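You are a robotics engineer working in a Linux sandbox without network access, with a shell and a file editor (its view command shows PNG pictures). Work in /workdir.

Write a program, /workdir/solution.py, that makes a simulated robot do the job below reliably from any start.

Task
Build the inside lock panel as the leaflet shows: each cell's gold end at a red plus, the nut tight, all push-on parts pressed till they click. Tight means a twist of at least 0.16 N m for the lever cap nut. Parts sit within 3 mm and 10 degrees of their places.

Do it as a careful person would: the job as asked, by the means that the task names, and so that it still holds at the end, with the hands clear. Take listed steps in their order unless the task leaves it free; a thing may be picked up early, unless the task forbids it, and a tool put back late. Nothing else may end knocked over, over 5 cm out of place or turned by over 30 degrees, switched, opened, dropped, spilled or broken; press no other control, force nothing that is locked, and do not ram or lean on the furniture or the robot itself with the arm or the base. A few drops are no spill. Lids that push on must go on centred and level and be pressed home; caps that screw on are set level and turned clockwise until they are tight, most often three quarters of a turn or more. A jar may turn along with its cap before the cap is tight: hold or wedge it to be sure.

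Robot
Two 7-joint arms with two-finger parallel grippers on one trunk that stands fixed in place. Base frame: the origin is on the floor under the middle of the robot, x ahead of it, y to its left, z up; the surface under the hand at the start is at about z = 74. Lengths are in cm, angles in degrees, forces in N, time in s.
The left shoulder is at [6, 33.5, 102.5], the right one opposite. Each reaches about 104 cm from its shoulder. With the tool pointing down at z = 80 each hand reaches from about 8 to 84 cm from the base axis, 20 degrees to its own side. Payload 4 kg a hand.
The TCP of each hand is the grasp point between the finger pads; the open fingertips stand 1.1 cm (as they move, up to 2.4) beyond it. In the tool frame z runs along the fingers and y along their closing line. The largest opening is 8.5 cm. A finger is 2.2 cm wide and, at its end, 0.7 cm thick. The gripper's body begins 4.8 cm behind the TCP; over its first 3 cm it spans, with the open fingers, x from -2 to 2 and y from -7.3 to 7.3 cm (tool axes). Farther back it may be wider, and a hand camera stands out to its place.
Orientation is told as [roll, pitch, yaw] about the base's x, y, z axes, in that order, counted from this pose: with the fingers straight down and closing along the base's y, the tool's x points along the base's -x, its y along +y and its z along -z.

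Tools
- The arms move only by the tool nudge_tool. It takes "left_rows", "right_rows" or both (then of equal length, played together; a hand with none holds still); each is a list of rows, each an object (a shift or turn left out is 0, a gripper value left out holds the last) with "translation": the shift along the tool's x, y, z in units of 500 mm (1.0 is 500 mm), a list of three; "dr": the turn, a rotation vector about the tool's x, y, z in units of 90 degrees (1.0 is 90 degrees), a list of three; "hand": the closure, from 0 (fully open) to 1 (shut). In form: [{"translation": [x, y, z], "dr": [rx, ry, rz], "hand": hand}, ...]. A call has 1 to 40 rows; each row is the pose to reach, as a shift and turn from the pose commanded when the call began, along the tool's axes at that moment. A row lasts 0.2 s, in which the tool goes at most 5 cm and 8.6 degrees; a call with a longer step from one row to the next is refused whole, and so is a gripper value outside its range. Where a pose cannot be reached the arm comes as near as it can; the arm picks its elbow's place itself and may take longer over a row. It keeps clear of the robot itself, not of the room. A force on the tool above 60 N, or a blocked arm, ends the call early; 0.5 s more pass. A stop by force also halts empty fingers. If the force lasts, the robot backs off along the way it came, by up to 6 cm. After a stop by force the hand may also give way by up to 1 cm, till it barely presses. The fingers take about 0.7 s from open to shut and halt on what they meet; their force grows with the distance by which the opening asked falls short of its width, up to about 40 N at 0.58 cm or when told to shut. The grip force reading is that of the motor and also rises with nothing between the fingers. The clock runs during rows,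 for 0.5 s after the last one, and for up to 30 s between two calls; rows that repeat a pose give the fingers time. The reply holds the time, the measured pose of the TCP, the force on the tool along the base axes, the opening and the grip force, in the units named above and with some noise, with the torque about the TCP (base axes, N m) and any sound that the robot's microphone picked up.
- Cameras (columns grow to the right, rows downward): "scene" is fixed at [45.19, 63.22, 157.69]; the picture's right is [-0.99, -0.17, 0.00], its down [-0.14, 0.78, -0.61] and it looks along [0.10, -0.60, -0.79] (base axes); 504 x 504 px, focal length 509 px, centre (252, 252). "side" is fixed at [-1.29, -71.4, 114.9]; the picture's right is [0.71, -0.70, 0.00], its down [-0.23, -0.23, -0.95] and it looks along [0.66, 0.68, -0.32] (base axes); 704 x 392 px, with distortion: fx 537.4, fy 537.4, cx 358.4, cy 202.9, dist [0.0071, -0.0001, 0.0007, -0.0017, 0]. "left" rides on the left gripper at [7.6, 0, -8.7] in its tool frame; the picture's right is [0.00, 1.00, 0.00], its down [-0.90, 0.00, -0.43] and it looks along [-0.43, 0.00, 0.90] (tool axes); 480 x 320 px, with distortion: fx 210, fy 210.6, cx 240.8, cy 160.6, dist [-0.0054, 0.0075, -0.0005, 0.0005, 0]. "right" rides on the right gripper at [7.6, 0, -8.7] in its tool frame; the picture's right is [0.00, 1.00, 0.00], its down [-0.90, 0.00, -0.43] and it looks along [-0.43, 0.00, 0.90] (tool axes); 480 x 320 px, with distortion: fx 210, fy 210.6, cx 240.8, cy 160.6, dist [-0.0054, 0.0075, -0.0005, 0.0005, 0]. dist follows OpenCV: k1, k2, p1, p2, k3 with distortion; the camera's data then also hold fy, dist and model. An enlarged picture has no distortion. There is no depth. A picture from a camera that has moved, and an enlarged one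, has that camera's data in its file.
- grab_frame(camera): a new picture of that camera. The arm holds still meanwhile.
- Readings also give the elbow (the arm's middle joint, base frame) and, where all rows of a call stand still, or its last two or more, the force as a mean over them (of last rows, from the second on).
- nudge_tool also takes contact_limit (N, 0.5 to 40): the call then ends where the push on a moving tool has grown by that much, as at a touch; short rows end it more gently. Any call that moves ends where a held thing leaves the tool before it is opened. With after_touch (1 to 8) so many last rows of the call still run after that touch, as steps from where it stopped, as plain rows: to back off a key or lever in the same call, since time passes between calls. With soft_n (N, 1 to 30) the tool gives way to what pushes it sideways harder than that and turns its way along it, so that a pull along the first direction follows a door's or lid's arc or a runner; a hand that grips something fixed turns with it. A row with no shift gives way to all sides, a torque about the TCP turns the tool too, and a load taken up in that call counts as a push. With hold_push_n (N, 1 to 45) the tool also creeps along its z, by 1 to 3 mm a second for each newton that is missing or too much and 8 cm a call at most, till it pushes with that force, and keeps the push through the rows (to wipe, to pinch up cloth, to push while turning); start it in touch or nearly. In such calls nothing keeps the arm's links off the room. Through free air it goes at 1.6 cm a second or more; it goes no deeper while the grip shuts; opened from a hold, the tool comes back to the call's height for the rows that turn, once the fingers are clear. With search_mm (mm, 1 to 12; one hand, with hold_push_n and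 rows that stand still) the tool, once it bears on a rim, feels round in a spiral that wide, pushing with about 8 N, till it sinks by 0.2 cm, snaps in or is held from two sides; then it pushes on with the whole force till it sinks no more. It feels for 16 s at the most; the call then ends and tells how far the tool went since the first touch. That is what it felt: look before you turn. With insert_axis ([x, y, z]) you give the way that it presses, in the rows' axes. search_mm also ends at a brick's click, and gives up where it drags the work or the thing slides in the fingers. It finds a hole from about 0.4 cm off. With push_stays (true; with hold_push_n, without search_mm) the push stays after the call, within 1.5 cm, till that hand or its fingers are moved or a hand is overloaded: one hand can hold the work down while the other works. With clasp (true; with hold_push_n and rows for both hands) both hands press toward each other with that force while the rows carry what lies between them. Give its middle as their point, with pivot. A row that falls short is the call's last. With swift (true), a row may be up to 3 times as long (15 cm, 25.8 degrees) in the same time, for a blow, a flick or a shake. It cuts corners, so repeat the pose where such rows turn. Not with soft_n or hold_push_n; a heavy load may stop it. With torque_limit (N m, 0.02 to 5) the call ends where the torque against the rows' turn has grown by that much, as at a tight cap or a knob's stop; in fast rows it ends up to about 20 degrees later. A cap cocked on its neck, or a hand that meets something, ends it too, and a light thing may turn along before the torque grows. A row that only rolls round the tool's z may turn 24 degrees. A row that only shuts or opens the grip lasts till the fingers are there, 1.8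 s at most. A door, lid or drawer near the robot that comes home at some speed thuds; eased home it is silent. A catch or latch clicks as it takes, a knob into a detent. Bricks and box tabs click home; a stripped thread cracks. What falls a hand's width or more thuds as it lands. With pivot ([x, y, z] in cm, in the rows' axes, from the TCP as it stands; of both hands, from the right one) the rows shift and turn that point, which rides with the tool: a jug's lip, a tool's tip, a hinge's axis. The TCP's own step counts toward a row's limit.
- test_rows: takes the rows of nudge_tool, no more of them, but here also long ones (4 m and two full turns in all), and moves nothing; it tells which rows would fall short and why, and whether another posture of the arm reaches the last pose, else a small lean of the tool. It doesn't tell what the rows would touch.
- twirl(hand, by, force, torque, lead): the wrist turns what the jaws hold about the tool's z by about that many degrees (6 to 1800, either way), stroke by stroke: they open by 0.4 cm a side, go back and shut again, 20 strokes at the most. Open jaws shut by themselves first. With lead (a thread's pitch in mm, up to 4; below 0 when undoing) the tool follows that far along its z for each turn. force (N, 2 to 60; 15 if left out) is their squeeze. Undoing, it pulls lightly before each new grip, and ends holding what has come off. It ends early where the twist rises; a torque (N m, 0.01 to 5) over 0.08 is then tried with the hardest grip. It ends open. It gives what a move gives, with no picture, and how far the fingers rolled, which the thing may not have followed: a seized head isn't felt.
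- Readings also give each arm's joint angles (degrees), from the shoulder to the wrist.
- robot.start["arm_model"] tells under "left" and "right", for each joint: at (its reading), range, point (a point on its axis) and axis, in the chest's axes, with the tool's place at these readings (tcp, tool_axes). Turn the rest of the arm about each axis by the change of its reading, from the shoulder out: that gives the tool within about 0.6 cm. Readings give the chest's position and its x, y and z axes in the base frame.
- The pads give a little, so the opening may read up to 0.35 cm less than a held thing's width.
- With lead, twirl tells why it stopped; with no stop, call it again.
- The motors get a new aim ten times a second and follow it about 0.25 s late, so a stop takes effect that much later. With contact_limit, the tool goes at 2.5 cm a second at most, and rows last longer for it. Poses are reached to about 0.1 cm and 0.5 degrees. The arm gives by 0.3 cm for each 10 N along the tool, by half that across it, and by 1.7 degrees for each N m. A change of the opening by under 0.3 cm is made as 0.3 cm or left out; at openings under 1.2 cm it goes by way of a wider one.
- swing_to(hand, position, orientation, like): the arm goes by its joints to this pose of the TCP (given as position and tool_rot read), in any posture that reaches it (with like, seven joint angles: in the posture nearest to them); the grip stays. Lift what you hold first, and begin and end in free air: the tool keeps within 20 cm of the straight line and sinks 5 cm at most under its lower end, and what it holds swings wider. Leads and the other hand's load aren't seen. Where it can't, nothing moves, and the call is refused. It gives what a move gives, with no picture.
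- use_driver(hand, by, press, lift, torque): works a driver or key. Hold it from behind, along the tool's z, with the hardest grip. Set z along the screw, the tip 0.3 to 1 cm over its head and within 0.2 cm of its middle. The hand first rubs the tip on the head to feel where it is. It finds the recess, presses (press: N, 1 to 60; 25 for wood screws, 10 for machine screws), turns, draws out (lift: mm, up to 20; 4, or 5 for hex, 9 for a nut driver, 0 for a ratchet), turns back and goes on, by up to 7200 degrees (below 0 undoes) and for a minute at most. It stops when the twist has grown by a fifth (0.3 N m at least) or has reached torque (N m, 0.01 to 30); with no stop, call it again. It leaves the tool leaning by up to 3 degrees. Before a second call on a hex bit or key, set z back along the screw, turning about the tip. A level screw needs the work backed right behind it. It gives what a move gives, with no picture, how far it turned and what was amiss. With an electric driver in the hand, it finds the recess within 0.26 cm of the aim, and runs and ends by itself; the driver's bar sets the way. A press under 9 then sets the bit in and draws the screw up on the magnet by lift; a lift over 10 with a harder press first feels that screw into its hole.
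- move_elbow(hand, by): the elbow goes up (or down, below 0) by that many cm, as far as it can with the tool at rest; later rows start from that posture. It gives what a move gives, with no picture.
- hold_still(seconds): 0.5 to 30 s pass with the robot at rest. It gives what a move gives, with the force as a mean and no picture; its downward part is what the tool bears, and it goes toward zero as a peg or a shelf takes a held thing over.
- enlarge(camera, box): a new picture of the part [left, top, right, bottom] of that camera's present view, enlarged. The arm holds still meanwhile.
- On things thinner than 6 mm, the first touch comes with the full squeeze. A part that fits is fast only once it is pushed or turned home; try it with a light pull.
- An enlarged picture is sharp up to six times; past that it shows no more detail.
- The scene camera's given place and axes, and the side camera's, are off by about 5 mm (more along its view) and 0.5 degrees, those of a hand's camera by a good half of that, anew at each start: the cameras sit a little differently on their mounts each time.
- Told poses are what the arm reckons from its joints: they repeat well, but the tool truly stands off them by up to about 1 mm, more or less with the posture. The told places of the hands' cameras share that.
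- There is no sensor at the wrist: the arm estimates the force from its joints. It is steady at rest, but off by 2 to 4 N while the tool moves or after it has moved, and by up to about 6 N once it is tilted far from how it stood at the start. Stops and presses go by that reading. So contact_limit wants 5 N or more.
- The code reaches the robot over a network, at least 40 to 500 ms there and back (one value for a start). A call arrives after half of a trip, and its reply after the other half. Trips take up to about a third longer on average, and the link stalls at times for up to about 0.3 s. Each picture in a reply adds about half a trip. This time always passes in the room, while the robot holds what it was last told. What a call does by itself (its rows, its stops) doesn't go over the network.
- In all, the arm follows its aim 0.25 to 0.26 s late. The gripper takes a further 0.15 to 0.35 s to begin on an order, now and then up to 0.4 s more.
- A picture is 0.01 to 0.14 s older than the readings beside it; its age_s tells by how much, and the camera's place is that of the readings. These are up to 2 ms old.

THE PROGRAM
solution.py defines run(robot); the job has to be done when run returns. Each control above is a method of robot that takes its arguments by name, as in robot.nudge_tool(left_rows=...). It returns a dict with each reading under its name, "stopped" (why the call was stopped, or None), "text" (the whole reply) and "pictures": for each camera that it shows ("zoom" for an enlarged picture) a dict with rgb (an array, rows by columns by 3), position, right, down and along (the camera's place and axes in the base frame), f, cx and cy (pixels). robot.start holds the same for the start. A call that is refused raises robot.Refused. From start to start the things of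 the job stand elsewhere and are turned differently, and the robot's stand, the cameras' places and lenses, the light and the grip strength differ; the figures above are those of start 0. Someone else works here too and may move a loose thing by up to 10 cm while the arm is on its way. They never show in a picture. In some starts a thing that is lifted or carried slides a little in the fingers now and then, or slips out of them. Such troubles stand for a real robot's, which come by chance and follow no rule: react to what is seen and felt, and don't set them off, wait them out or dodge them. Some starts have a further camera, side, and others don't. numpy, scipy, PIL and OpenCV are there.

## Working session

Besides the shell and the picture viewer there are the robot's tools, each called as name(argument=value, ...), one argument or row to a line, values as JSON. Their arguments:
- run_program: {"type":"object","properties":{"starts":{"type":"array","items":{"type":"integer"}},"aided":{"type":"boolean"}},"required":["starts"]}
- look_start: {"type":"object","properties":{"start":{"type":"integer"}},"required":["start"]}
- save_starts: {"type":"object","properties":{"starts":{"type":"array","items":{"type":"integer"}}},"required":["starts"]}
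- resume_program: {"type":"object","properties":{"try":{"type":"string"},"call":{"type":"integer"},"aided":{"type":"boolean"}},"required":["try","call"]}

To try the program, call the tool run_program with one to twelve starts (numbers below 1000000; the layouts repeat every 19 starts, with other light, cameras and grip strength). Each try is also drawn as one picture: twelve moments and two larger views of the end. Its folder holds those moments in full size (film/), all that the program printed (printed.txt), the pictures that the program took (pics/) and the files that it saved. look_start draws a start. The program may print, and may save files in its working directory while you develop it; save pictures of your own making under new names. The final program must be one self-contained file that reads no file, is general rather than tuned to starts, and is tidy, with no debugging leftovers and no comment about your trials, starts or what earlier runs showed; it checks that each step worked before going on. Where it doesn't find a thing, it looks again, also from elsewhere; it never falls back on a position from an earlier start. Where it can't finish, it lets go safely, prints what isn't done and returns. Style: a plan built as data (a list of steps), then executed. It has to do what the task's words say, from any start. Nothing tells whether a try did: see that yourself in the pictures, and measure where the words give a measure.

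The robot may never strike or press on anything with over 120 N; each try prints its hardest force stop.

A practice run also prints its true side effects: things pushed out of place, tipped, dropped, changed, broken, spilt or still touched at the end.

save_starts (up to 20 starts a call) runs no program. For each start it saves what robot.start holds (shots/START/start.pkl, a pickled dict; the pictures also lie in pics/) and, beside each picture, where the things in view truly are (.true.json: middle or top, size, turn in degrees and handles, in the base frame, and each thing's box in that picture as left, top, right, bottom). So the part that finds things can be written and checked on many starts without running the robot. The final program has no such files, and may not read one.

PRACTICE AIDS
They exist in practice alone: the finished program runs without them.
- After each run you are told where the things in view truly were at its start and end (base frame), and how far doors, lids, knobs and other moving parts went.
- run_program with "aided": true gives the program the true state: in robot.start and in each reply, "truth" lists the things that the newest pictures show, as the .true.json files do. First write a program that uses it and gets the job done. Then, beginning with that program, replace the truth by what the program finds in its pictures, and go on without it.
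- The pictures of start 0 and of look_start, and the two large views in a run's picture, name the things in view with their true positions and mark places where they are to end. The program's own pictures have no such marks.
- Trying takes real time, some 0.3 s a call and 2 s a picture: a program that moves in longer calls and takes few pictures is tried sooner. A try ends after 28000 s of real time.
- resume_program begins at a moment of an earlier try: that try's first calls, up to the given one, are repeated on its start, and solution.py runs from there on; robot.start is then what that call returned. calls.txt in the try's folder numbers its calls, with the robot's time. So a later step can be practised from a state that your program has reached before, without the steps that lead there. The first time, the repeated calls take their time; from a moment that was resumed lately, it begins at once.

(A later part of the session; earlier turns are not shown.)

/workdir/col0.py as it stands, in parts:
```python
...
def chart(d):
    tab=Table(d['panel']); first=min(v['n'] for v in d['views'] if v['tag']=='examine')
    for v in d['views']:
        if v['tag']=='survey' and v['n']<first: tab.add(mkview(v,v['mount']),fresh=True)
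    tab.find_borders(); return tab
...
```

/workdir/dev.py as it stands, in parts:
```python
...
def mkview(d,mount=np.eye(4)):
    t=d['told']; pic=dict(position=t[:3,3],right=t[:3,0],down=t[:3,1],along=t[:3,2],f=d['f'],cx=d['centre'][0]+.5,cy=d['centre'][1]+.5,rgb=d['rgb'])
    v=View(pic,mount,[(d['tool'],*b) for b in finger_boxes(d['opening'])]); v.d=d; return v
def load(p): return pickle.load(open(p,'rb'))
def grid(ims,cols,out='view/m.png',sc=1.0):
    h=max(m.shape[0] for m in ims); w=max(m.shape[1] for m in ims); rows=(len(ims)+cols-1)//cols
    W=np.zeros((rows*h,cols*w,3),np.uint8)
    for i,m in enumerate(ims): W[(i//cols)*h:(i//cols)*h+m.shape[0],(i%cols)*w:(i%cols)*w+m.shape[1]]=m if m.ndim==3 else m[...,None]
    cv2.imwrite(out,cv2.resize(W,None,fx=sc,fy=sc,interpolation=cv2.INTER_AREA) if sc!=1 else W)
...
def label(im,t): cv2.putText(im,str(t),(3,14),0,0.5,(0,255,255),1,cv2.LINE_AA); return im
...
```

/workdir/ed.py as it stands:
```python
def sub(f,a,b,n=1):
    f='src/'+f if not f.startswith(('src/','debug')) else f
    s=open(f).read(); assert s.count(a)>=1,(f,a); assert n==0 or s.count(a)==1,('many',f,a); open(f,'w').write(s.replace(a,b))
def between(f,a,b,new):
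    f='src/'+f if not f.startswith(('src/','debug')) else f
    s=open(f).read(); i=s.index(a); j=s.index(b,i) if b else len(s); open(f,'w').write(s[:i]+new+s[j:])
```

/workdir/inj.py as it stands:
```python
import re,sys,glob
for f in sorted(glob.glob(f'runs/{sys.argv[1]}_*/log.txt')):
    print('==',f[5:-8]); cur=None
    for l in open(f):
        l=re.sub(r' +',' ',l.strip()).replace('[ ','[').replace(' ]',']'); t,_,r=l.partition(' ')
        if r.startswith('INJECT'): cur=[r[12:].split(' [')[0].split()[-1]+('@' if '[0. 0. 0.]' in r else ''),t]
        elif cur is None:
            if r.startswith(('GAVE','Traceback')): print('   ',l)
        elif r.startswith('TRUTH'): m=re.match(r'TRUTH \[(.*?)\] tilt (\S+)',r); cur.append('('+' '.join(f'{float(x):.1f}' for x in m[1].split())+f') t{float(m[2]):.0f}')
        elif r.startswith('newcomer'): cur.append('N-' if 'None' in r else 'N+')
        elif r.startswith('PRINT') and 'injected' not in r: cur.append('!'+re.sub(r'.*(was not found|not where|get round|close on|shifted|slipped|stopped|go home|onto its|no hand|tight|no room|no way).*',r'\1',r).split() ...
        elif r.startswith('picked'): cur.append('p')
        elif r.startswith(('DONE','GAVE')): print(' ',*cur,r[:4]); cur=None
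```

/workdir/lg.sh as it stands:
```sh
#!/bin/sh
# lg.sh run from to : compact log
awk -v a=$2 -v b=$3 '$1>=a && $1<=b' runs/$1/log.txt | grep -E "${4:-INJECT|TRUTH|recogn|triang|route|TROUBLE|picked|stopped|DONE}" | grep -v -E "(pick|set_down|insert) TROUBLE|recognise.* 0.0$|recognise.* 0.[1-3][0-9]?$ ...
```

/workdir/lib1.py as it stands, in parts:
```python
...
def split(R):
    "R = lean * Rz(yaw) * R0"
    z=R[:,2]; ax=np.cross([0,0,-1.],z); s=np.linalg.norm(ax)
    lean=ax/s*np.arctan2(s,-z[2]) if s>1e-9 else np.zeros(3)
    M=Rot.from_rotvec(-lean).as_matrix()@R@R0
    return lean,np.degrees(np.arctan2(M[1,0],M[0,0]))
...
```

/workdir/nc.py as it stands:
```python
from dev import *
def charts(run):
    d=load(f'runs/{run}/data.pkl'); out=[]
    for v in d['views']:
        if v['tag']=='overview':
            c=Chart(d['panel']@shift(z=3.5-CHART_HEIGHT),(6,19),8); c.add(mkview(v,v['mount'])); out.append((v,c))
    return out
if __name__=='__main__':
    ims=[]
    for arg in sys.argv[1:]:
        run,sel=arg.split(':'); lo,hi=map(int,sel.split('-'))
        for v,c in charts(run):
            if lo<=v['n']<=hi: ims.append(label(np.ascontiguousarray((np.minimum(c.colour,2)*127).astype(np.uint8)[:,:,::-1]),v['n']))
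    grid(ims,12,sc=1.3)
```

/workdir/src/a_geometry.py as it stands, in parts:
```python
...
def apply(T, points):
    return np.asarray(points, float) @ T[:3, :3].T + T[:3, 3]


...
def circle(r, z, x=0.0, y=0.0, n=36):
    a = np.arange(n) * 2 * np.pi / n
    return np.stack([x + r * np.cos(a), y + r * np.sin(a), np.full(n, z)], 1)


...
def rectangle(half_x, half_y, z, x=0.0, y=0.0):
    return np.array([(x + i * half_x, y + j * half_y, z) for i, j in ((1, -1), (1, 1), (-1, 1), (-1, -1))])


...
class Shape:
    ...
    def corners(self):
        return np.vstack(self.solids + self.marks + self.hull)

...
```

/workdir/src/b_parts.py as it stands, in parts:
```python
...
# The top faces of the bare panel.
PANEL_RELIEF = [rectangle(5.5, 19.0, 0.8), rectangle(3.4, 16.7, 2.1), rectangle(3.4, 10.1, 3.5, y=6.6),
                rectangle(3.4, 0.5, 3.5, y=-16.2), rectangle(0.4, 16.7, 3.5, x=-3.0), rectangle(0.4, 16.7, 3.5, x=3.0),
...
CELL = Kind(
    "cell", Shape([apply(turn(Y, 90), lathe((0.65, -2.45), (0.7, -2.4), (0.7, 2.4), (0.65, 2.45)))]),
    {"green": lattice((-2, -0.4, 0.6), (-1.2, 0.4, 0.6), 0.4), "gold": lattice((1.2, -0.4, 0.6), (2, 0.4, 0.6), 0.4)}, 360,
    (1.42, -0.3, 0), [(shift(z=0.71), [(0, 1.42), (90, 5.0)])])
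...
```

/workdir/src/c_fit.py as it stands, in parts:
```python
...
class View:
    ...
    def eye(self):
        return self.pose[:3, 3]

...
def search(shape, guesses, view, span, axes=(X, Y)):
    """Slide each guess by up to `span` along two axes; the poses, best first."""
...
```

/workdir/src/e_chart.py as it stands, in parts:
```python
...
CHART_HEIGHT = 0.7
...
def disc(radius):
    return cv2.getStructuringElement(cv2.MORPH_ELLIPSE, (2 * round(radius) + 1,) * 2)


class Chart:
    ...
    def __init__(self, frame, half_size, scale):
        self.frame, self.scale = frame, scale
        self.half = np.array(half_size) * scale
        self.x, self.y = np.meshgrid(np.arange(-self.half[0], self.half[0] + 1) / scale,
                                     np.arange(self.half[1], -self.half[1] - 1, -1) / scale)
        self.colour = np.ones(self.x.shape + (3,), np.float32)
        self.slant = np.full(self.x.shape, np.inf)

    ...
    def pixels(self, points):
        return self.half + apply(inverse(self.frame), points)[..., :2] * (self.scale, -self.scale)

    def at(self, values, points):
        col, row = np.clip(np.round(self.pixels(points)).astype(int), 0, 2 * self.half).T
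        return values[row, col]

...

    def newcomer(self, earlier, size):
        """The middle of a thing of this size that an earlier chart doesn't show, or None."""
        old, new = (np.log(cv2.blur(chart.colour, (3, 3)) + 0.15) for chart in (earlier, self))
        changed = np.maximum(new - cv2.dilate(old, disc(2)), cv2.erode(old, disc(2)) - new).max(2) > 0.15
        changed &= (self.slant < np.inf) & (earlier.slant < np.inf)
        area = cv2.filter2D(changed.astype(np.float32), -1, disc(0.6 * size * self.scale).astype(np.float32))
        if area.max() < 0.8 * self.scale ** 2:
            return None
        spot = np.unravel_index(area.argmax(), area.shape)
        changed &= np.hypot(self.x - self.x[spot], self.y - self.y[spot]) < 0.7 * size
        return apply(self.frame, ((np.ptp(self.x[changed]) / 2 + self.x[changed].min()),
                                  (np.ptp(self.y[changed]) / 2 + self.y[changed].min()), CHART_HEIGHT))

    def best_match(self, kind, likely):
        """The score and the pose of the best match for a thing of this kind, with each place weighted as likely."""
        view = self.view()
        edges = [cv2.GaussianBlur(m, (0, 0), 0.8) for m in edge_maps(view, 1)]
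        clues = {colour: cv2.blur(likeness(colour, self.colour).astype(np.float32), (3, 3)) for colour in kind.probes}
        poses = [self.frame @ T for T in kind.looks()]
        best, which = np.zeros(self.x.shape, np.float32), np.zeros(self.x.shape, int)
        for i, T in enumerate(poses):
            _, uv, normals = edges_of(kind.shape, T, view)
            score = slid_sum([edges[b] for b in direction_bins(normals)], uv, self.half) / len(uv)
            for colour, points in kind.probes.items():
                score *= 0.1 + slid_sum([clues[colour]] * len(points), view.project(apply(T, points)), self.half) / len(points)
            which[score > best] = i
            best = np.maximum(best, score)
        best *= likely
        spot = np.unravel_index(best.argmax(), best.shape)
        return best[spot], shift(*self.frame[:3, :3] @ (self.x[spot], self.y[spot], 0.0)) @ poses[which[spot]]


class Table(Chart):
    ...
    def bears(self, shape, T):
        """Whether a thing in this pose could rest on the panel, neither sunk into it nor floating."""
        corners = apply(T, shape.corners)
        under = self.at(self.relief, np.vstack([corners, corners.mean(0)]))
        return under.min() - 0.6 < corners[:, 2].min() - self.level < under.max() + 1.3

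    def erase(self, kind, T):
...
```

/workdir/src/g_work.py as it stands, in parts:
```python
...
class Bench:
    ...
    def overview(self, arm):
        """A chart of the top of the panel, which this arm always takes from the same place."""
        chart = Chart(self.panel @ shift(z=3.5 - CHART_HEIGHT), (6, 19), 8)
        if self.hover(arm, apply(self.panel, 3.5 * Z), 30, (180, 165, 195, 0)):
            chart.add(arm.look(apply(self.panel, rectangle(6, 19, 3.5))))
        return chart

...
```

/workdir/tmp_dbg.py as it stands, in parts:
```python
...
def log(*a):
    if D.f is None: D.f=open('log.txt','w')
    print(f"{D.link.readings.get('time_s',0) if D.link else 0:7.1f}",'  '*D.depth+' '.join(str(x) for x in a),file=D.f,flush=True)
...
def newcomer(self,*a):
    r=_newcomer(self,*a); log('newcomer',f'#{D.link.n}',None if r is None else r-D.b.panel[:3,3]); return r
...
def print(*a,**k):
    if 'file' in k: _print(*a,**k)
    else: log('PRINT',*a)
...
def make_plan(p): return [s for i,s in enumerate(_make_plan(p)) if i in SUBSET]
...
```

run_program(
  starts=[40,45,50,55,22,25],
  aided=true,
)

```text
start 40: the program ran to its end; ended at 1384 s after 710 calls; force stops 0; side effects: none; picture: runs/034_start40/film.png
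truly, at the start (base frame, cm): large trim ring middle [50.5, 31.1, 74.4], turned -106.0 degrees; medium trim ring middle [64.8, 17.6, 74.4], turned -98.0 degrees; small trim ring middle [58.4, 26.8, 74.4], turned 14.0 degrees; paddle lever middle [45.6, 19.1, 75.2], turned 0.0 degrees; battery cell middle [41.5, -23.0, 74.7], turned -154.0 degrees; battery cell middle [41.0, -30.8, 74.7], turned 164.0 degrees; battery cell middle [45.6, -48.8, 75.3], turned 90.0 degrees; battery cell middle [40.4, -55.4, 74.7], turned 53.0 degrees; lever cap nut middle [72.4, 6.1, 74.7], turned -136.0 degrees; turn piece middle [48.6, -24.1, 75.0], turned 19.0 degrees; privacy button middle [70.7, -12.2, 74.8], turned -51.0 degrees; lamp lens middle [46.5, -5.8, 74.6], turned 43.0 degrees; radio module middle [45.6, 6.4, 74.5], turned -128.0 degrees; cell bay cover middle [54.0, -59.0, 74.6], turned -160.0 degrees; cell rest middle [47.5, -42.0, 74.5], turned -90.0 degrees; inside panel shell middle [59.0, -10.0, 78.1], turned -90.0 degrees
truly, at the end (base frame, cm): large trim ring middle [50.5, 31.1, 74.4], turned -106.0 degrees; medium trim ring middle [64.8, 17.6, 74.4], turned -98.0 degrees; small trim ring middle [58.4, 26.8, 74.4], turned 14.0 degrees; paddle lever middle [45.6, 19.1, 75.2], turned 0.0 degrees; battery cell middle [59.0, -24.8, 76.6], turned 90.0 degrees; battery cell middle [59.0, -23.8, 77.6], turned -90.0 degrees; battery cell middle [59.0, -22.8, 76.6], turned 90.0 degrees; battery cell middle [59.1, -21.0, 76.6], turned 90.0 degrees; lever cap nut middle [72.4, 6.1, 74.7], turned -136.0 degrees; turn piece middle [48.6, -24.1, 75.0], turned 19.0 degrees; privacy button middle [70.7, -12.2, 74.8], turned -51.0 degrees; lamp lens middle [46.5, -5.8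, 74.6], turned 43.0 degrees; radio module middle [59.3, -16.9, 76.5], turned -90.0 degrees; cell bay cover middle [59.0, -19.7, 77.9], turned -90.0 degrees; cell rest middle [47.5, -41.9, 74.5], turned -90.0 degrees

start 45: the program ran to its end; ended at 1621 s after 912 calls; force stops 0; side effects: none; picture: runs/034_start45/film.png
truly, at the start (base frame, cm): large trim ring middle [38.8, 43.7, 74.4], turned -112.0 degrees; medium trim ring middle [50.9, 31.3, 74.4], turned 170.0 degrees; small trim ring middle [69.2, 17.9, 74.4], turned -61.0 degrees; paddle lever middle [57.2, 43.6, 75.2], turned 118.0 degrees; battery cell middle [39.2, -14.4, 74.7], turned -129.0 degrees; battery cell middle [36.5, -30.5, 75.0], turned 109.0 degrees; battery cell middle [34.6, -39.8, 74.7], turned -152.0 degrees; battery cell middle [42.8, -43.3, 75.1], turned 166.0 degrees; lever cap nut middle [56.2, 24.2, 74.7], turned -16.0 degrees; turn piece middle [66.6, 34.7, 75.0], turned -81.0 degrees; privacy button middle [38.3, 4.9, 74.8], turned -134.0 degrees; lamp lens middle [43.7, 3.4, 74.6], turned 170.0 degrees; radio module middle [69.6, -4.6, 74.5], turned 175.0 degrees; cell bay cover middle [66.7, -27.3, 74.6], turned -147.0 degrees; inside panel shell middle [54.0, 0.0, 78.1], turned -90.0 degrees; cell rest middle [42.5, -32.8, 74.5], turned -89.0 degrees
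truly, at the end (base frame, cm): large trim ring middle [38.8, 43.7, 74.4], turned -112.0 degrees; medium trim ring middle [50.9, 31.3, 74.4], turned 170.0 degrees; small trim ring middle [69.2, 17.9, 74.4], turned -61.0 degrees; paddle lever middle [57.2, 43.6, 75.2], turned 118.0 degrees; battery cell middle [54.0, -12.8, 76.6], turned 90.0 degrees; battery cell middle [54.0, -10.9, 76.6], turned -90.0 degrees; battery cell middle [54.1, -14.5, 76.6], turned 90.0 degrees; battery cell middle [53.9, -11.8, 77.6], turned 90.0 degrees; lever cap nut middle [56.2, 24.2, 74.7], turned -16.0 degrees; turn piece middle [66.6, 34.7, 75.0], turned -81.0 degrees; privacy button middle [38.3, 4.9, 74.8], turned -134.0 degrees; lamp lens middle [43.7, 3.4, 74.6], turned 170.0 degrees; radio module middle [54.0, -5.7, 76.7], turned 89.0 degrees; cell bay cover middle [54.0, -9.5, 77.9], turned 90.0 degrees; cell rest middle [42.5, -32.8, 74.5], turned -89.0 degrees

start 50: the program ran to its end; ended at 1492 s after 782 calls; force stops 0; side effects: none; picture: runs/034_start50/film.png
truly, at the start (base frame, cm): large trim ring middle [43.9, 32.6, 74.4], turned -78.0 degrees; medium trim ring middle [42.7, 39.8, 74.4], turned 114.0 degrees; small trim ring middle [42.2, 21.4, 74.4], turned -121.0 degrees; paddle lever middle [72.0, 28.0, 75.2], turned 165.0 degrees; battery cell middle [46.8, -19.6, 74.7], turned 43.0 degrees; battery cell middle [55.9, -24.9, 74.7], turned 85.0 degrees; battery cell middle [51.4, -39.5, 75.3], turned -99.0 degrees; battery cell middle [42.6, -36.9, 74.7], turned -153.0 degrees; lever cap nut middle [53.2, 31.4, 74.7], turned 121.0 degrees; turn piece middle [70.8, 3.9, 75.0], turned 164.0 degrees; privacy button middle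 [67.5, -2.5, 74.8], turned -105.0 degrees; lamp lens middle [38.5, 3.7, 74.6], turned 164.0 degrees; radio module middle [71.7, -12.6, 74.5], turned 109.0 degrees; cell bay cover middle [71.0, -28.4, 74.6], turned -61.0 degrees; inside panel shell middle [59.0, -5.0, 78.1], turned -90.0 degrees; cell rest middle [51.8, -37.2, 74.5], turned -99.0 degrees
truly, at the end (base frame, cm): large trim ring middle [43.9, 32.6, 74.4], turned -78.0 degrees; medium trim ring middle [42.7, 39.8, 74.4], turned 114.0 degrees; small trim ring middle [42.2, 21.4, 74.4], turned -121.0 degrees; paddle lever middle [72.0, 28.0, 75.2], turned 165.0 degrees; battery cell middle [59.1, -16.1, 76.6], turned 90.0 degrees; battery cell middle [59.1, -17.8, 76.6], turned -90.0 degrees; battery cell middle [59.1, -19.6, 76.6], turned 90.0 degrees; battery cell middle [66.7, -58.9, 74.7], turned -30.0 degrees; lever cap nut middle [53.2, 31.4, 74.7], turned 121.0 degrees; turn piece middle [70.8, 3.9, 75.0], turned 164.0 degrees; privacy button middle [67.5, -2.5, 74.8], turned -105.0 degrees; lamp lens middle [38.5, 3.7, 74.6], turned 164.0 degrees; radio module middle [59.0, -10.8, 76.7], turned 90.0 degrees; cell bay cover middle [59.0, -14.6, 77.9], turned 91.0 degrees; cell rest middle [51.7, -37.2, 74.5], turned -99.0 degrees

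start 55: the program ran to its end; ended at 1984 s after 1032 calls; force stops 0; side effects: none; picture: runs/034_start55/film.png
truly, at the start (base frame, cm): large trim ring middle [44.5, 24.9, 74.4], turned -76.0 degrees; medium trim ring middle [37.5, 30.9, 74.4], turned -154.0 degrees; small trim ring middle [39.0, 37.5, 74.4], turned -177.0 degrees; paddle lever middle [58.7, 37.5, 75.2], turned -113.0 degrees; battery cell middle [38.9, -1.7, 74.7], turned 70.0 degrees; battery cell middle [35.9, -20.5, 74.7], turned 15.0 degrees; battery cell middle [49.3, -23.6, 75.1], turned -128.0 degrees; battery cell middle [34.2, -33.2, 74.7], turned 30.0 degrees; lever cap nut middle [64.7, 26.5, 74.7], turned 100.0 degrees; turn piece middle [35.9, 14.4, 75.0], turned -123.0 degrees; privacy button middle [46.4, 10.1, 74.8], turned 8.0 degrees; lamp lens middle [67.4, -8.0, 74.6], turned -177.0 degrees; radio module middle [66.7, 16.9, 74.5], turned -98.0 degrees; cell bay cover middle [58.6, -28.8, 74.6], turned -112.0 degrees; cell rest middle [44.3, -24.4, 74.5], turned -99.0 degrees; inside panel shell middle [54.0, 10.0, 78.1], turned -90.0 degrees
truly, at the end (base frame, cm): large trim ring middle [44.5, 24.9, 74.4], turned -76.0 degrees; medium trim ring middle [37.5, 30.9, 74.4], turned -154.0 degrees; small trim ring middle [39.0, 37.5, 74.4], turned -177.0 degrees; paddle lever middle [58.7, 37.5, 75.2], turned -113.0 degrees; battery cell middle [54.2, -4.5, 76.6], turned 90.0 degrees; battery cell middle [54.2, -2.8, 76.6], turned -90.0 degrees; battery cell middle [54.1, 1.6, 77.3], turned 90.0 degrees; battery cell middle [54.2, -1.0, 76.6], turned 90.0 degrees; lever cap nut middle [64.7, 26.5, 74.7], turned 100.0 degrees; turn piece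 middle [35.9, 14.4, 75.0], turned -123.0 degrees; privacy button middle [46.4, 10.1, 74.8], turned 8.0 degrees; lamp lens middle [67.4, -8.0, 74.6], turned -177.0 degrees; radio module middle [54.1, 4.2, 76.7], turned -89.0 degrees; cell bay cover middle [54.1, 0.4, 77.9], turned -90.0 degrees; cell rest middle [44.3, -24.4, 74.5], turned -99.0 degrees

start 22: the program ran to its end; ended at 1723 s after 875 calls; force stops 0; side effects: none; picture: runs/034_start22/film.png
truly, at the start (base frame, cm): large trim ring middle [63.9, 35.4, 74.4], turned 91.0 degrees; medium trim ring middle [44.9, 23.8, 74.4], turned -135.0 degrees; small trim ring middle [52.4, 37.8, 74.4], turned 113.0 degrees; paddle lever middle [74.3, 42.0, 75.2], turned 65.0 degrees; battery cell middle [47.6, -7.7, 74.7], turned -32.0 degrees; battery cell middle [41.5, -14.7, 74.7], turned 119.0 degrees; battery cell middle [58.0, -33.5, 74.7], turned -80.0 degrees; battery cell middle [41.0, -31.0, 74.7], turned 27.0 degrees; lever cap nut middle [59.0, 28.1, 74.7], turned 147.0 degrees; turn piece middle [54.6, 45.7, 75.0], turned 37.0 degrees; privacy button middle [44.5, 0.6, 74.8], turned -158.0 degrees; lamp lens middle [46.9, 32.1, 74.6], turned -34.0 degrees; radio module middle [76.8, -20.3, 74.5], turned -7.0 degrees; cell bay cover middle [61.4, -24.3, 74.6], turned -90.0 degrees; inside panel shell middle [59.0, 5.0, 78.1], turned -90.0 degrees; cell rest middle [47.5, -27.0, 74.5], turned -90.0 degrees
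truly, at the end (base frame, cm): large trim ring middle [63.9, 35.4, 74.4], turned 91.0 degrees; medium trim ring middle [44.9, 23.8, 74.4], turned -135.0 degrees; small trim ring middle [52.4, 37.8, 74.4], turned 113.0 degrees; paddle lever middle [74.3, 42.0, 75.2], turned 65.0 degrees; battery cell middle [59.2, -9.7, 76.6], turned -90.0 degrees; battery cell middle [59.1, -2.4, 76.3], turned -83.0 degrees; battery cell middle [59.2, -7.9, 76.6], turned -90.0 degrees; battery cell middle [59.2, -6.0, 76.6], turned 90.0 degrees; lever cap nut middle [59.0, 28.1, 74.7], turned 147.0 degrees; turn piece middle [54.6, 45.7, 75.0], turned 37.0 degrees; privacy button middle [44.5, 0.6, 74.8], turned -158.0 degrees; lamp lens middle [46.9, 32.1, 74.6], turned -34.0 degrees; radio module middle [59.1, -0.1, 76.6], turned 90.0 degrees; cell bay cover middle [59.1, -4.7, 77.9], turned -90.0 degrees; cell rest middle [47.5, -27.0, 74.5], turned -90.0 degrees

start 25: the program ran to its end; ended at 1321 s after 731 calls; force stops 0; side effects: none; picture: runs/034_start25/film.png
truly, at the start (base frame, cm): large trim ring middle [54.3, 25.6, 74.4], turned 142.0 degrees; medium trim ring middle [59.1, 44.7, 74.4], turned -145.0 degrees; small trim ring middle [47.1, 13.7, 74.4], turned 154.0 degrees; paddle lever middle [71.2, 36.1, 75.2], turned -138.0 degrees; battery cell middle [52.8, -8.8, 74.7], turned 66.0 degrees; battery cell middle [52.5, -29.7, 75.3], turned -90.0 degrees; battery cell middle [52.9, -37.3, 75.3], turned 178.0 degrees; battery cell middle [60.8, -44.9, 74.7], turned -179.0 degrees; lever cap nut middle [49.5, 8.2, 74.7], turned -151.0 degrees; turn piece middle [80.9, 7.7, 75.0], turned -88.0 degrees; privacy button middle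 [55.8, -3.2, 74.8], turned 38.0 degrees; lamp lens middle [54.8, -17.9, 74.6], turned 168.0 degrees; radio module middle [49.4, -17.7, 74.5], turned 8.0 degrees; cell bay cover middle [74.8, -32.1, 74.6], turned -147.0 degrees; cell rest middle [52.5, -32.0, 74.5], turned -90.0 degrees; inside panel shell middle [64.0, 0.0, 78.1], turned -90.0 degrees
truly, at the end (base frame, cm): large trim ring middle [54.3, 25.6, 74.4], turned 142.0 degrees; medium trim ring middle [59.1, 44.7, 74.4], turned -145.0 degrees; small trim ring middle [47.1, 13.7, 74.4], turned 154.0 degrees; paddle lever middle [71.2, 36.1, 75.2], turned -138.0 degrees; battery cell middle [64.1, -7.3, 76.7], turned -79.0 degrees; battery cell middle [64.2, -14.6, 76.6], turned 90.0 degrees; battery cell middle [64.2, -12.9, 76.6], turned -90.0 degrees; battery cell middle [64.1, -10.9, 76.6], turned 90.0 degrees; lever cap nut middle [49.5, 8.2, 74.7], turned -151.0 degrees; turn piece middle [80.9, 7.7, 75.0], turned -88.0 degrees; privacy button middle [55.8, -3.2, 74.8], turned 38.0 degrees; lamp lens middle [54.8, -17.9, 74.6], turned 168.0 degrees; radio module middle [64.1, -5.8, 76.7], turned 89.0 degrees; cell bay cover middle [64.1, -9.6, 77.9], turned -90.0 degrees; cell rest middle [52.4, -32.0, 74.5], turned -90.0 degrees
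```

```bash
cd /workdir; ./py inj.py 034
```

```text
== 034_start22
  module@ 262.4 (0.1 -5.4 3.2) t13 N+ !found N+ !where N+ !where N+ GAVE
  cell 683.0 (1.1 -10.8 3.3) t135 N+ !where N+ !where N+ !where N+ !where N+ !where N+ !where N+ p !where N- p DONE
  cell 1346.5 (0.1 -14.5 2.6) t138 N+ !found N+ !round N+ GAVE
  cover@ 1631.7 (-0.6 -9.0 4.1) t0 N+ p DONE
== 034_start25
  module@ 222.2 (0.1 -5.9 3.5) t1 N+ p DONE
  cell 407.7 (-11.0 -37.4 1.4) t0 N- !round N- !round N+ !round N+ p p DONE
  cell 874.2 (0.2 -7.5 2.8) t69 N+ !where N+ !where N+ !found N+ !where N+ GAVE
  cover 1219.2 (-2.2 -10.4 4.4) t9 N+ p DONE
== 034_start40
  module 212.4 (0.7 -6.8 2.6) t76 N+ !on N+ !round N+ !where N+ !round N+ !on N+ !round N+ !where N+ !where GAVE
  cell 724.1 (0.1 -12.9 2.9) t23 N+ p !home N+ p DONE
    1237.3 GAVE UP cell
  cover@ 1271.9 (0.2 -9.8 4.0) t0 N+ p DONE
== 034_start45
  module 247.5 (1.0 -7.2 3.2) t76 N+ p p p DONE
  cell@ 483.7 (-0.0 -13.5 3.4) t107 N+ p p DONE
    1193.0 GAVE UP cell
    1391.4 GAVE UP cell
  cover 1429.8 (-5.1 -14.2 2.2) t39 N+ !shifted N- p p DONE
== 034_start50
  module@ 295.1 (0.1 -5.8 3.4) t3 N+ p DONE
  cell@ 504.0 (0.2 -13.0 3.0) t150 N+ p p DONE
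    1020.5 GAVE UP cell
  cover@ 1056.6 (0.5 -10.1 4.6) t10 N+ p !home N+ !on N+ p !its N+ !where N+ p DONE
== 034_start55
  module 478.3 (0.5 -5.9 3.2) t18 N+ p !home N+ !round N+ !round N+ p p DONE
  cell 916.5 (-4.6 -33.7 1.2) t10 N- p p DONE
  cell@ 1295.0 (0.2 -9.4 3.4) t51 N+ !round N+ !found N+ !round N+ !round N+ !round N+ !on N+ !round N+ GAVE
  cover 1883.9 (0.2 -8.8 4.2) t0 N+ p DONE
```

```bash
cd /workdir && G="INJECT|TRUTH|locate|route|PRINT|picked|stopped|DONE|GAVE|newcomer"; ./lg.sh 034_start45 480 1200 "$G" | grep -v " TROUBLE" | cut -c1-100 | head -70
```

```text
 483.7 INJECT DROP cell [0. 0. 0.] 4.5
 487.7 TRUTH [ -0.04 -13.48 3.43] tilt 107 seat [ 0. -14.64 2.58]
 487.7 PRINT Trouble: injected drop.
 512.9 newcomer #257 [ -0.22 -12.56 3.51]
 516.1 locate cell #259 [-0.12 -12.66 2.7] zaxis [-0. 0.01 1. ] 0.0
 531.5 route right w 5.0 tilt 15 cost 3.2 to [-13.51 -5.34 0.71] last False
 547.4 picked w 5.03
 564.5 route right w 1.42 tilt 0 cost 0.03 to [-0. -14.64 2.58] last True
 578.9 picked w 1.39
 591.1 #308 nudge r {'contact_limit': 6} tip [ -0.07 -14.74 3.81] F [0.2, 1.6, 1.5] w 1.39 ['stopped
 602.4 #309 nudge r {'hold_push_n': 10, 'search_mm': 3} tip [ 0.05 -14.69 3.09] F [0.1, 1.6, -2.3] w
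 611.3 #315 nudge r {'contact_limit': 6} tip [ 0.08 -14.54 4.01] F [0.5, 0.6, 1.7] w 0.0 ['stopped i
 631.0 DONE cell
 640.4 route right w 1.42 tilt 9 cost 3.84 to [-13.51 -5.34 0.71] last False
 654.1 picked w 1.43
 668.8 route left w 1.42 tilt 0 cost 0.02 to [0. -12.83 2.58] last True
 689.1 picked w 1.39
 702.4 #381 nudge l {'contact_limit': 6} tip [ 0.09 -12.88 3.91] F [-3.3, -0.4, 1.0] w 1.39 ['stoppe
 719.1 #382 nudge l {'hold_push_n': 10, 'search_mm': 3} tip [ 0.01 -13.24 3.48] F [-2.5, -1.5, 2.3] 
 732.6 #395 nudge l {'contact_limit': 6} tip [ 0.16 -12.75 3.68] F [-2.7, -0.3, 2.2] w 1.39 ['stoppe
 761.9 #403 nudge l {'contact_limit': 6} tip [0.06 -12.87 3.5] F [-2.9, -1.3, 3.1] w 0.0 ['stopped i
 779.2 DONE cell
 794.6 route right w 1.42 tilt 11 cost 5.01 to [-0. -11.02 2.58] last True
 807.0 picked w 1.39
 823.8 #446 nudge r {'contact_limit': 6} tip [ -0.02 -10.99 4.19] F [0.2, 0.7, -0.1] w 1.39 ['stoppe
 857.2 #463 nudge r {'contact_limit': 6} tip [ -0.13 -11.25 3.93] F [-0.2, 1.9, 0.4] w 1.39 ['stoppe
 886.9 #480 nudge r {'contact_limit': 6} tip [ -0.18 -11.1 3.69] F [0.0, 1.1, 0.1] w 1.39 ['stopped 
 899.4 #481 nudge r {'hold_push_n': 10, 'search_mm': 3} tip [ -0.1 -12.19 3.36] F [0.9, 2.1, 0.0] w 
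 910.2 #488 nudge r {'contact_limit': 6} tip [ -0.06 -10.83 3.53] F [0.5, 1.1, 1.3] w 0.0 ['stopped 
 927.5 PRINT Trouble: the cell did not go home.
 947.8 newcomer #509 [ 0.15 -12. 3.51]
 950.9 locate cell #511 [ 0.3 -11.12 4.43] zaxis [-0.01 0.06 1.] 0.0
 1040.9 PRINT Trouble: the cell was not found.
 1053.2 newcomer #575 [ 0.15 -11.94 3.51]
 1056.7 locate cell #577 [ 0.17 -14.43 3.02] zaxis [-0.09 0.02 1.] 0.71
 1056.7 route left w 1.42 tilt 5 cost 9.21 to [-0. -11.02 2.58] last True
 1068.8 #586 nudge l {'contact_limit': 7} tip [ 0.01 -14.58 3.77] F [-2.9, -0.8, 1.7] w 2.48 ['stopp
 1068.8 PRINT Trouble: the fingers did not get round the cell.
 1097.0 newcomer #595 [ -0.1 -11.69 3.51]
 1100.1 locate cell #597 [ -0.04 -11.62 3.77] zaxis [0.01 0.45 0.89] 0.0
 1193.0 GAVE UP cell
```

```bash
cd /workdir && ./py lo.py 034 +cell 2>&1 | grep -v "bay cover"; sed -i 's/any(o in ns\[v\[.n.\]\] for o in only)/any(ns[v["n"]].endswith(o) for o in only)/' lo.py; ./py lo.py 034 +cell >/dev/null
```

```text
22  334 cell       true [  1.12 -10.8    3.33] t135 |  err [1.11 0.03 0.08] t0 [np.float64(0.74)] 3s
22  650 cell       true [ 0.02 -7.3   2.33] t48 | [np.float64(0.0)] 3s
25  479 cell       true [ 0.17 -7.48  2.78] t69 |  err [ 0.2  -0.21  1.14] t28 [np.float64(0.69)] 3s
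40  300 cell       true [  0.08 -12.95   2.88] t23 |  err [-0.09  0.24 -0.05] t5 [0.7] 3s
45  259 cell       true [ -0.04 -13.48   3.43] t107 | [np.float64(0.0)] 3s
50  244 cell       true [  0.25 -13.01   3.04] t150 | [0.0] 3s
55  700 cell       true [ 0.19 -9.36  3.36] t51 |  err [ 0.01 -2.   -0.88] t0 [np.float64(0.79)] 3s
```

View /workdir/view/m.png

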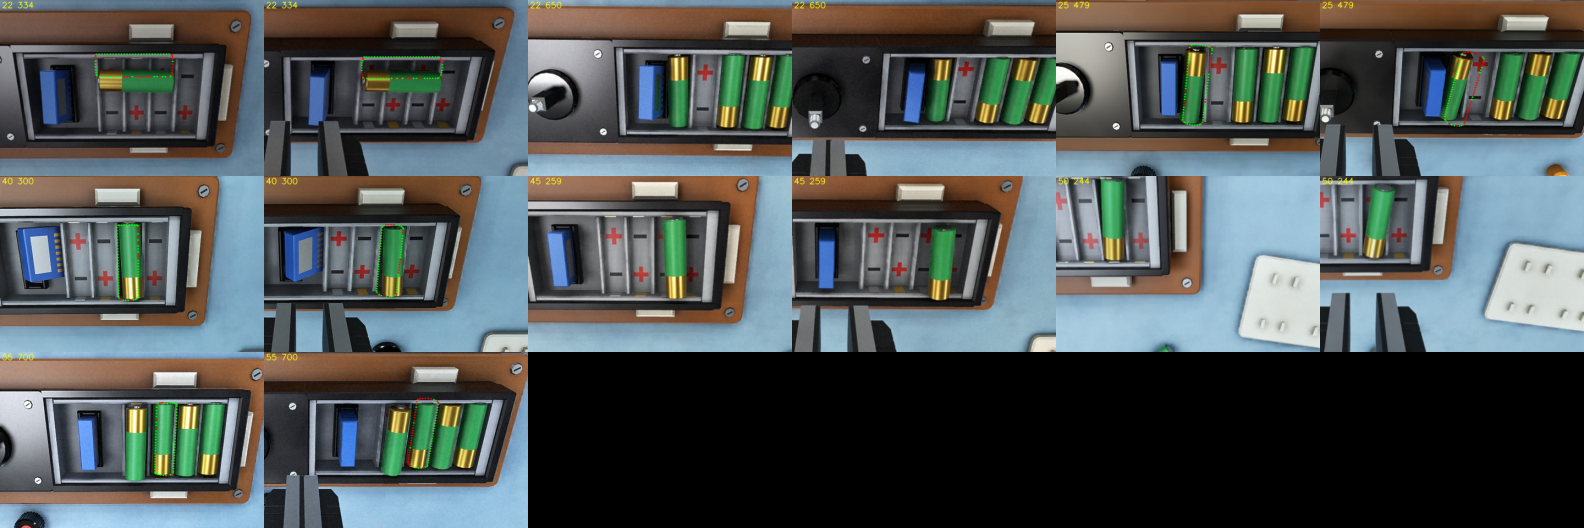

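```bash
cd /workdir && cat > nc3.py <<'EOF'
from nc import *
import re
K={k.name:k for k in list(globals().values()) if isinstance(k,Kind)}
ims=[]
for run in sorted(glob.glob('runs/034_*')):
    run=run[5:]; d=load(f'runs/{run}/data.pkl'); L=open(f'runs/{run}/log.txt').read().split('\n')
    ns={}; fresh=False
    for l in L:
        m=re.search(r'FIND (.*) #',l)
        if m: kind=m[1]
        if 'INJECT' in l: fresh=True
        m=re.search(r'newcomer #(\d+)',l)
        if m: ns[int(m[1])]=(kind,fresh); fresh=False
    for v,c in charts(run):
        if v['n'] not in ns: ref=c; continue
        if ns[v['n']]!=('cell',True): continue
        old, new = (np.log(cv2.blur(chart.colour, (3, 3)) + .15) for chart in (ref, c))
        ch = np.maximum(new - cv2.dilate(old, disc(2)), cv2.erode(old, disc(2)) - new).max(2) > .15
        im=np.ascontiguousarray((np.minimum(c.colour,2)*127).astype(np.uint8)[:,:,::-1]); m=im.copy(); m[ch]=(255,0,255)
        s=c.newcomer(ref,CELL.shape.size)
        if s is not None: cv2.circle(m,tuple(c.pixels(s).astype(int)),2,(0,255,255),-1)
        ims.append(label(np.vstack([im[150:],m[150:]]),run[-2:]))
grid(ims,12,sc=1.7)
EOF
./py nc3.py
```

```text
(no output)
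```

View /workdir/view/m.png

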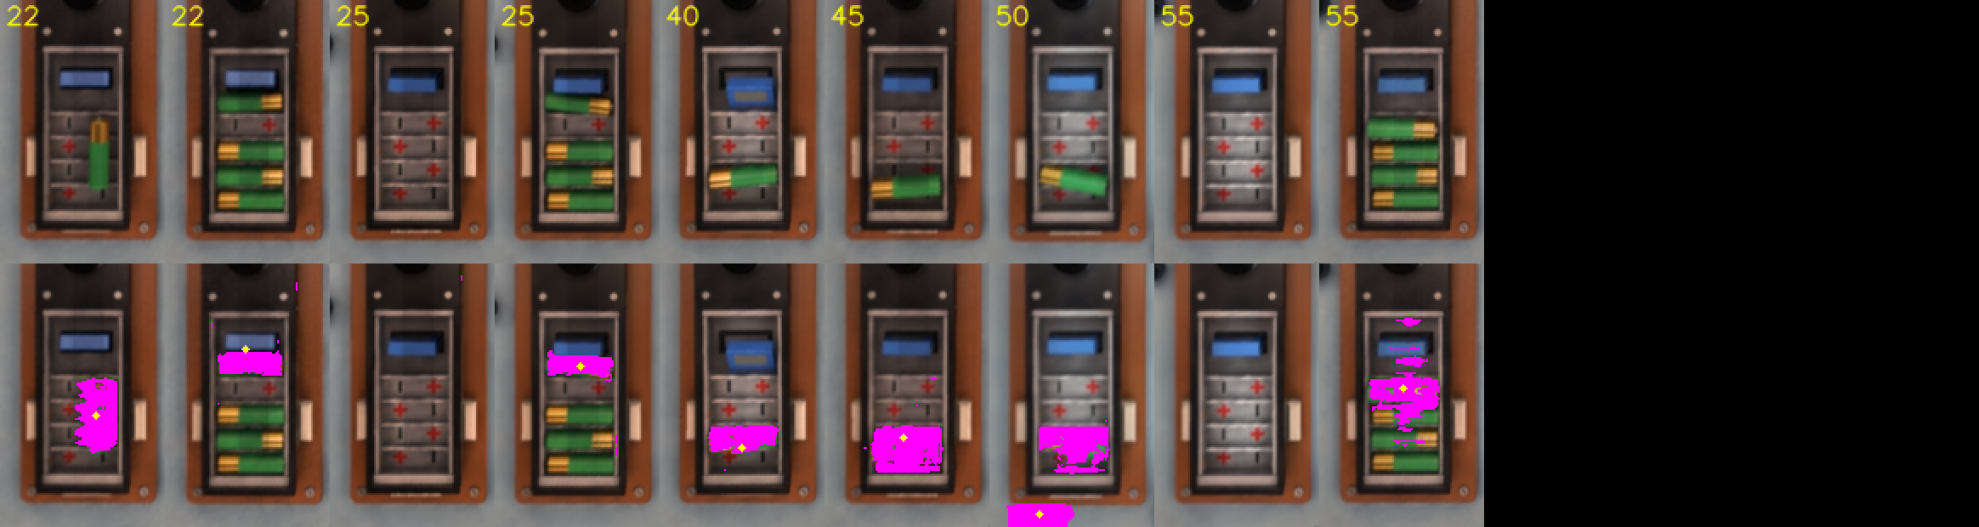

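```bash
cd /workdir && ./py - <<'EOF'
from ed import *
between('e_chart.py','    def newcomer(','    def best_match(','''    def newcomer(self, earlier, size):
        """The middle of a thing of this size that an earlier chart doesn't show, or None. Shadows count for little."""
        old, new = (np.log(cv2.blur(chart.colour, (3, 3)) + 0.15) for chart in (earlier, self))
        change = np.maximum(new - cv2.dilate(old, disc(2)), cv2.erode(old, disc(2)) - new).max(2)
        changed = (change > 0.15) & (self.slant < np.inf) & (earlier.slant < np.inf)
        area = cv2.filter2D(changed.astype(np.float32), -1, disc(0.6 * size * self.scale).astype(np.float32))
        if area.max() < 0.8 * self.scale ** 2:
            return None
        spot = np.unravel_index(area.argmax(), area.shape)
        changed &= np.hypot(self.x - self.x[spot], self.y - self.y[spot]) < 0.8 * size
        weights = changed * np.minimum(np.maximum(new - old, 0).max(2) + np.ptp(new - old, axis=2), 0.5) ** 2
        return apply(self.frame, (np.average(self.x, weights=weights), np.average(self.y, weights=weights), CHART_HEIGHT))

''')
sub('g_work.py','(6, 19), 8)','(5, 17.5), 8)')
sub('e_chart.py','''        self.half = np.array(half_size) * scale''','''        self.half = np.round(np.array(half_size) * scale).astype(int)''')
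sub('e_chart.py','''        under = self.at(self.relief, np.vstack([corners, corners.mean(0)]))
        return under.min() - 0.6 < corners[:, 2].min() - self.level < under.max() + 1.3
''','''        heights, under = corners[:, 2] - self.level, self.at(self.relief, np.vstack([corners, corners.mean(0)]))
        return np.mean(heights < under[:-1] - 0.7) < 0.15 and heights.min() < under.max() + 1.3
''')
sub('b_parts.py','rectangle(3.4, 16.7, 2.1)','rectangle(3.4, 16.7, 1.9)')
EOF
sed -i 's/(6,19),8/(5,17.5),8/' nc.py
cat > nc4.py <<'EOF'
from nc import *
import re
np.set_printoptions(precision=2,suppress=True)
K={k.name:k for k in list(globals().values()) if isinstance(k,Kind)}
def cases(pats):
  for run in sorted(sum((glob.glob(f'runs/{r}*') for r in pats),[])):
    run=run[5:]; d=load(f'runs/{run}/data.pkl'); L=open(f'runs/{run}/log.txt').read().split('\n')
    ns={}; fresh=False; plan=make_plan(d['polarity']); done=[]; 
    for l in L:
        m=re.search(r'FIND (.*) #',l)
        if m: kind=m[1]
        if 'INJECT' in l: fresh=True
        m=re.search(r'(DONE|GAVE UP) (.*)',l)
        if m:
            s=[s for s in plan if s.kind.name==m[2]][0]; plan.remove(s)
            if m[1]=='DONE': done=done+[s]
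        m=re.search(r'newcomer #(\d+)',l)
        if m: ns[int(m[1])]=(kind,fresh,done); fresh=False
    V=d['views']
    for v,c in charts(run):
        if v['n'] not in ns: ref=c; continue
        kind,fresh,done=ns[v['n']]; k=K[kind]; i=[j for j,x in enumerate(V) if x is not None and x['n']==v['n']][0]
        ts=[t for t in v['truth'] if t['name'].endswith(k.name) and abs(t['centre'][0]-d['panel'][0,3])<5.6 and abs(t['centre'][1]-d['panel'][1,3])<19 and t['centre'][2]>74 and not any(s.kind is k and np.linalg.norm(t['centre']-(d['panel']@s.seat)[:3,3])<0.45 for s in done)]
        yield run,d,k,fresh,done,v,ref,c,ts,V[i+1:i+3]
if __name__=='__main__':
    out=[]
    for run,d,k,fresh,done,v,ref,c,ts,nx in cases(sys.argv[1:]):
        s=c.newcomer(ref,k.shape.size); eye=mkview(v,v['mount']).eye
        if (s is None)!=(not ts): print('MISMATCH',run,v['n'],k.name,s,[t['centre'] for t in ts])
        elif ts and fresh:
            t=np.array(ts[0]['centre']); p=eye+(t-eye)*(s[2]-eye[2])/(t[2]-eye[2]); out.append(f"{k.name.split()[-1]} {np.linalg.norm((s-p)[:2]):.1f}")
    print(', '.join(sorted(out)))
EOF
./py nc4.py 033 034
```

```text
MISMATCH 033_start40 456 privacy button [ 59.69 -27.03  77.54] []
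MISMATCH 033_start40 664 paddle lever [ 62.03 -20.19  77.54] []
MISMATCH 033_start40 728 paddle lever [ 61.14 -18.29  77.54] []
MISMATCH 033_start40 741 paddle lever [ 63.28 -21.07  77.54] []
MISMATCH 033_start40 769 paddle lever [ 61.   -18.67  77.54] []
MISMATCH 033_start40 791 paddle lever [ 61.42 -18.2   77.54] []
MISMATCH 033_start40 809 paddle lever [ 60.93 -18.64  77.54] []
MISMATCH 033_start40 822 paddle lever [ 60.91 -18.16  77.54] []
MISMATCH 033_start40 840 paddle lever [ 61.24 -19.72  77.54] []
MISMATCH 033_start50 88 large trim ring [54.29 -4.52 77.45] []
MISMATCH 033_start50 154 large trim ring [54.29 -4.48 77.45] []
MISMATCH 033_start55 854 paddle lever [49.7  11.45 77.46] []
MISMATCH 033_start55 860 paddle lever [52.08  7.82 77.46] []
MISMATCH 033_start55 866 paddle lever [51.45  9.36 77.46] []
MISMATCH 033_start55 872 paddle lever [50.75  9.43 77.46] []
MISMATCH 033_start55 878 paddle lever [49.26 13.02 77.46] []
MISMATCH 033_start55 884 paddle lever [49.23 10.33 77.46] []
MISMATCH 033_start55 890 paddle lever [51.26 10.81 77.46] []
MISMATCH 033_start55 896 paddle lever [51.49  8.95 77.46] []
MISMATCH 034_start22 471 cell [56.41 -8.08 77.48] []
MISMATCH 034_start25 251 cell [ 66.75 -11.06  77.42] []
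MISMATCH 034_start25 275 cell [67.53 -1.15 77.42] []
MISMATCH 034_start40 574 cell None [[59.1, -23.8, 77.6]]
MISMATCH 034_start50 209 cell [ 56.05 -22.41  77.44] []
MISMATCH 034_start50 475 cell None [[59.1, -20.6, 77.9]]
MISMATCH 034_start50 709 cell bay cover [ 58.64 -20.78  77.44] []
MISMATCH 034_start50 722 cell bay cover [ 58.76 -20.82  77.44] []
MISMATCH 034_start55 469 cell [57.52  9.8  77.44] []
button 0.4, cell 0.1, cell 0.1, cell 0.1, cell 0.1, cell 0.2, cell 0.2, cell 0.4, cover 0.4, cover 1.2, cover 1.2, cover 1.3, cover 1.6, cover 3.0, lens 0.1, lens 0.1, lens 0.2, lens 0.3, lever 2.5, module 0.1, module 0.2, module 0.2, module 0.3, module 0.3, module 0.3, nut 0.3, nut 0.3, nut 0.4, piece 0.3, piece 0.3, ring 0.2, ring 0.2, ring 0.3, ring 0.3, ring 0.3, ring 0.5, ring 0.5, ring 0.7, ring 0.8, ring 0.9, ring 1.0
```

```bash
cd /workdir && cat > nc5.py <<'EOF'
from nc4 import *
ims=[]
want=[tuple(a.split(':')) for a in sys.argv[1:]]
for run,d,k,fresh,done,v,ref,c,ts,nx in cases(sorted({w[0] for w in want})):
    if (run,str(v['n'])) in want:
        old, new = (np.log(cv2.blur(chart.colour, (3, 3)) + .15) for chart in (ref, c))
        ch = np.maximum(new - cv2.dilate(old, disc(2)), cv2.erode(old, disc(2)) - new).max(2) > .15
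        f=lambda c:np.ascontiguousarray((np.minimum(c.colour,2)*127).astype(np.uint8)[:,:,::-1]); m=f(c); m[ch]=(255,0,255)
        ims.append(label(np.hstack([f(ref),f(c),m]),run[-2:]+' '+str(v['n'])))
grid(ims,7,sc=1.1)
EOF
./py nc5.py 033_start40:456 034_start22:471 034_start25:251 034_start25:275 034_start50:209 034_start55:469 034_start50:709
```

```text
(no output)
```

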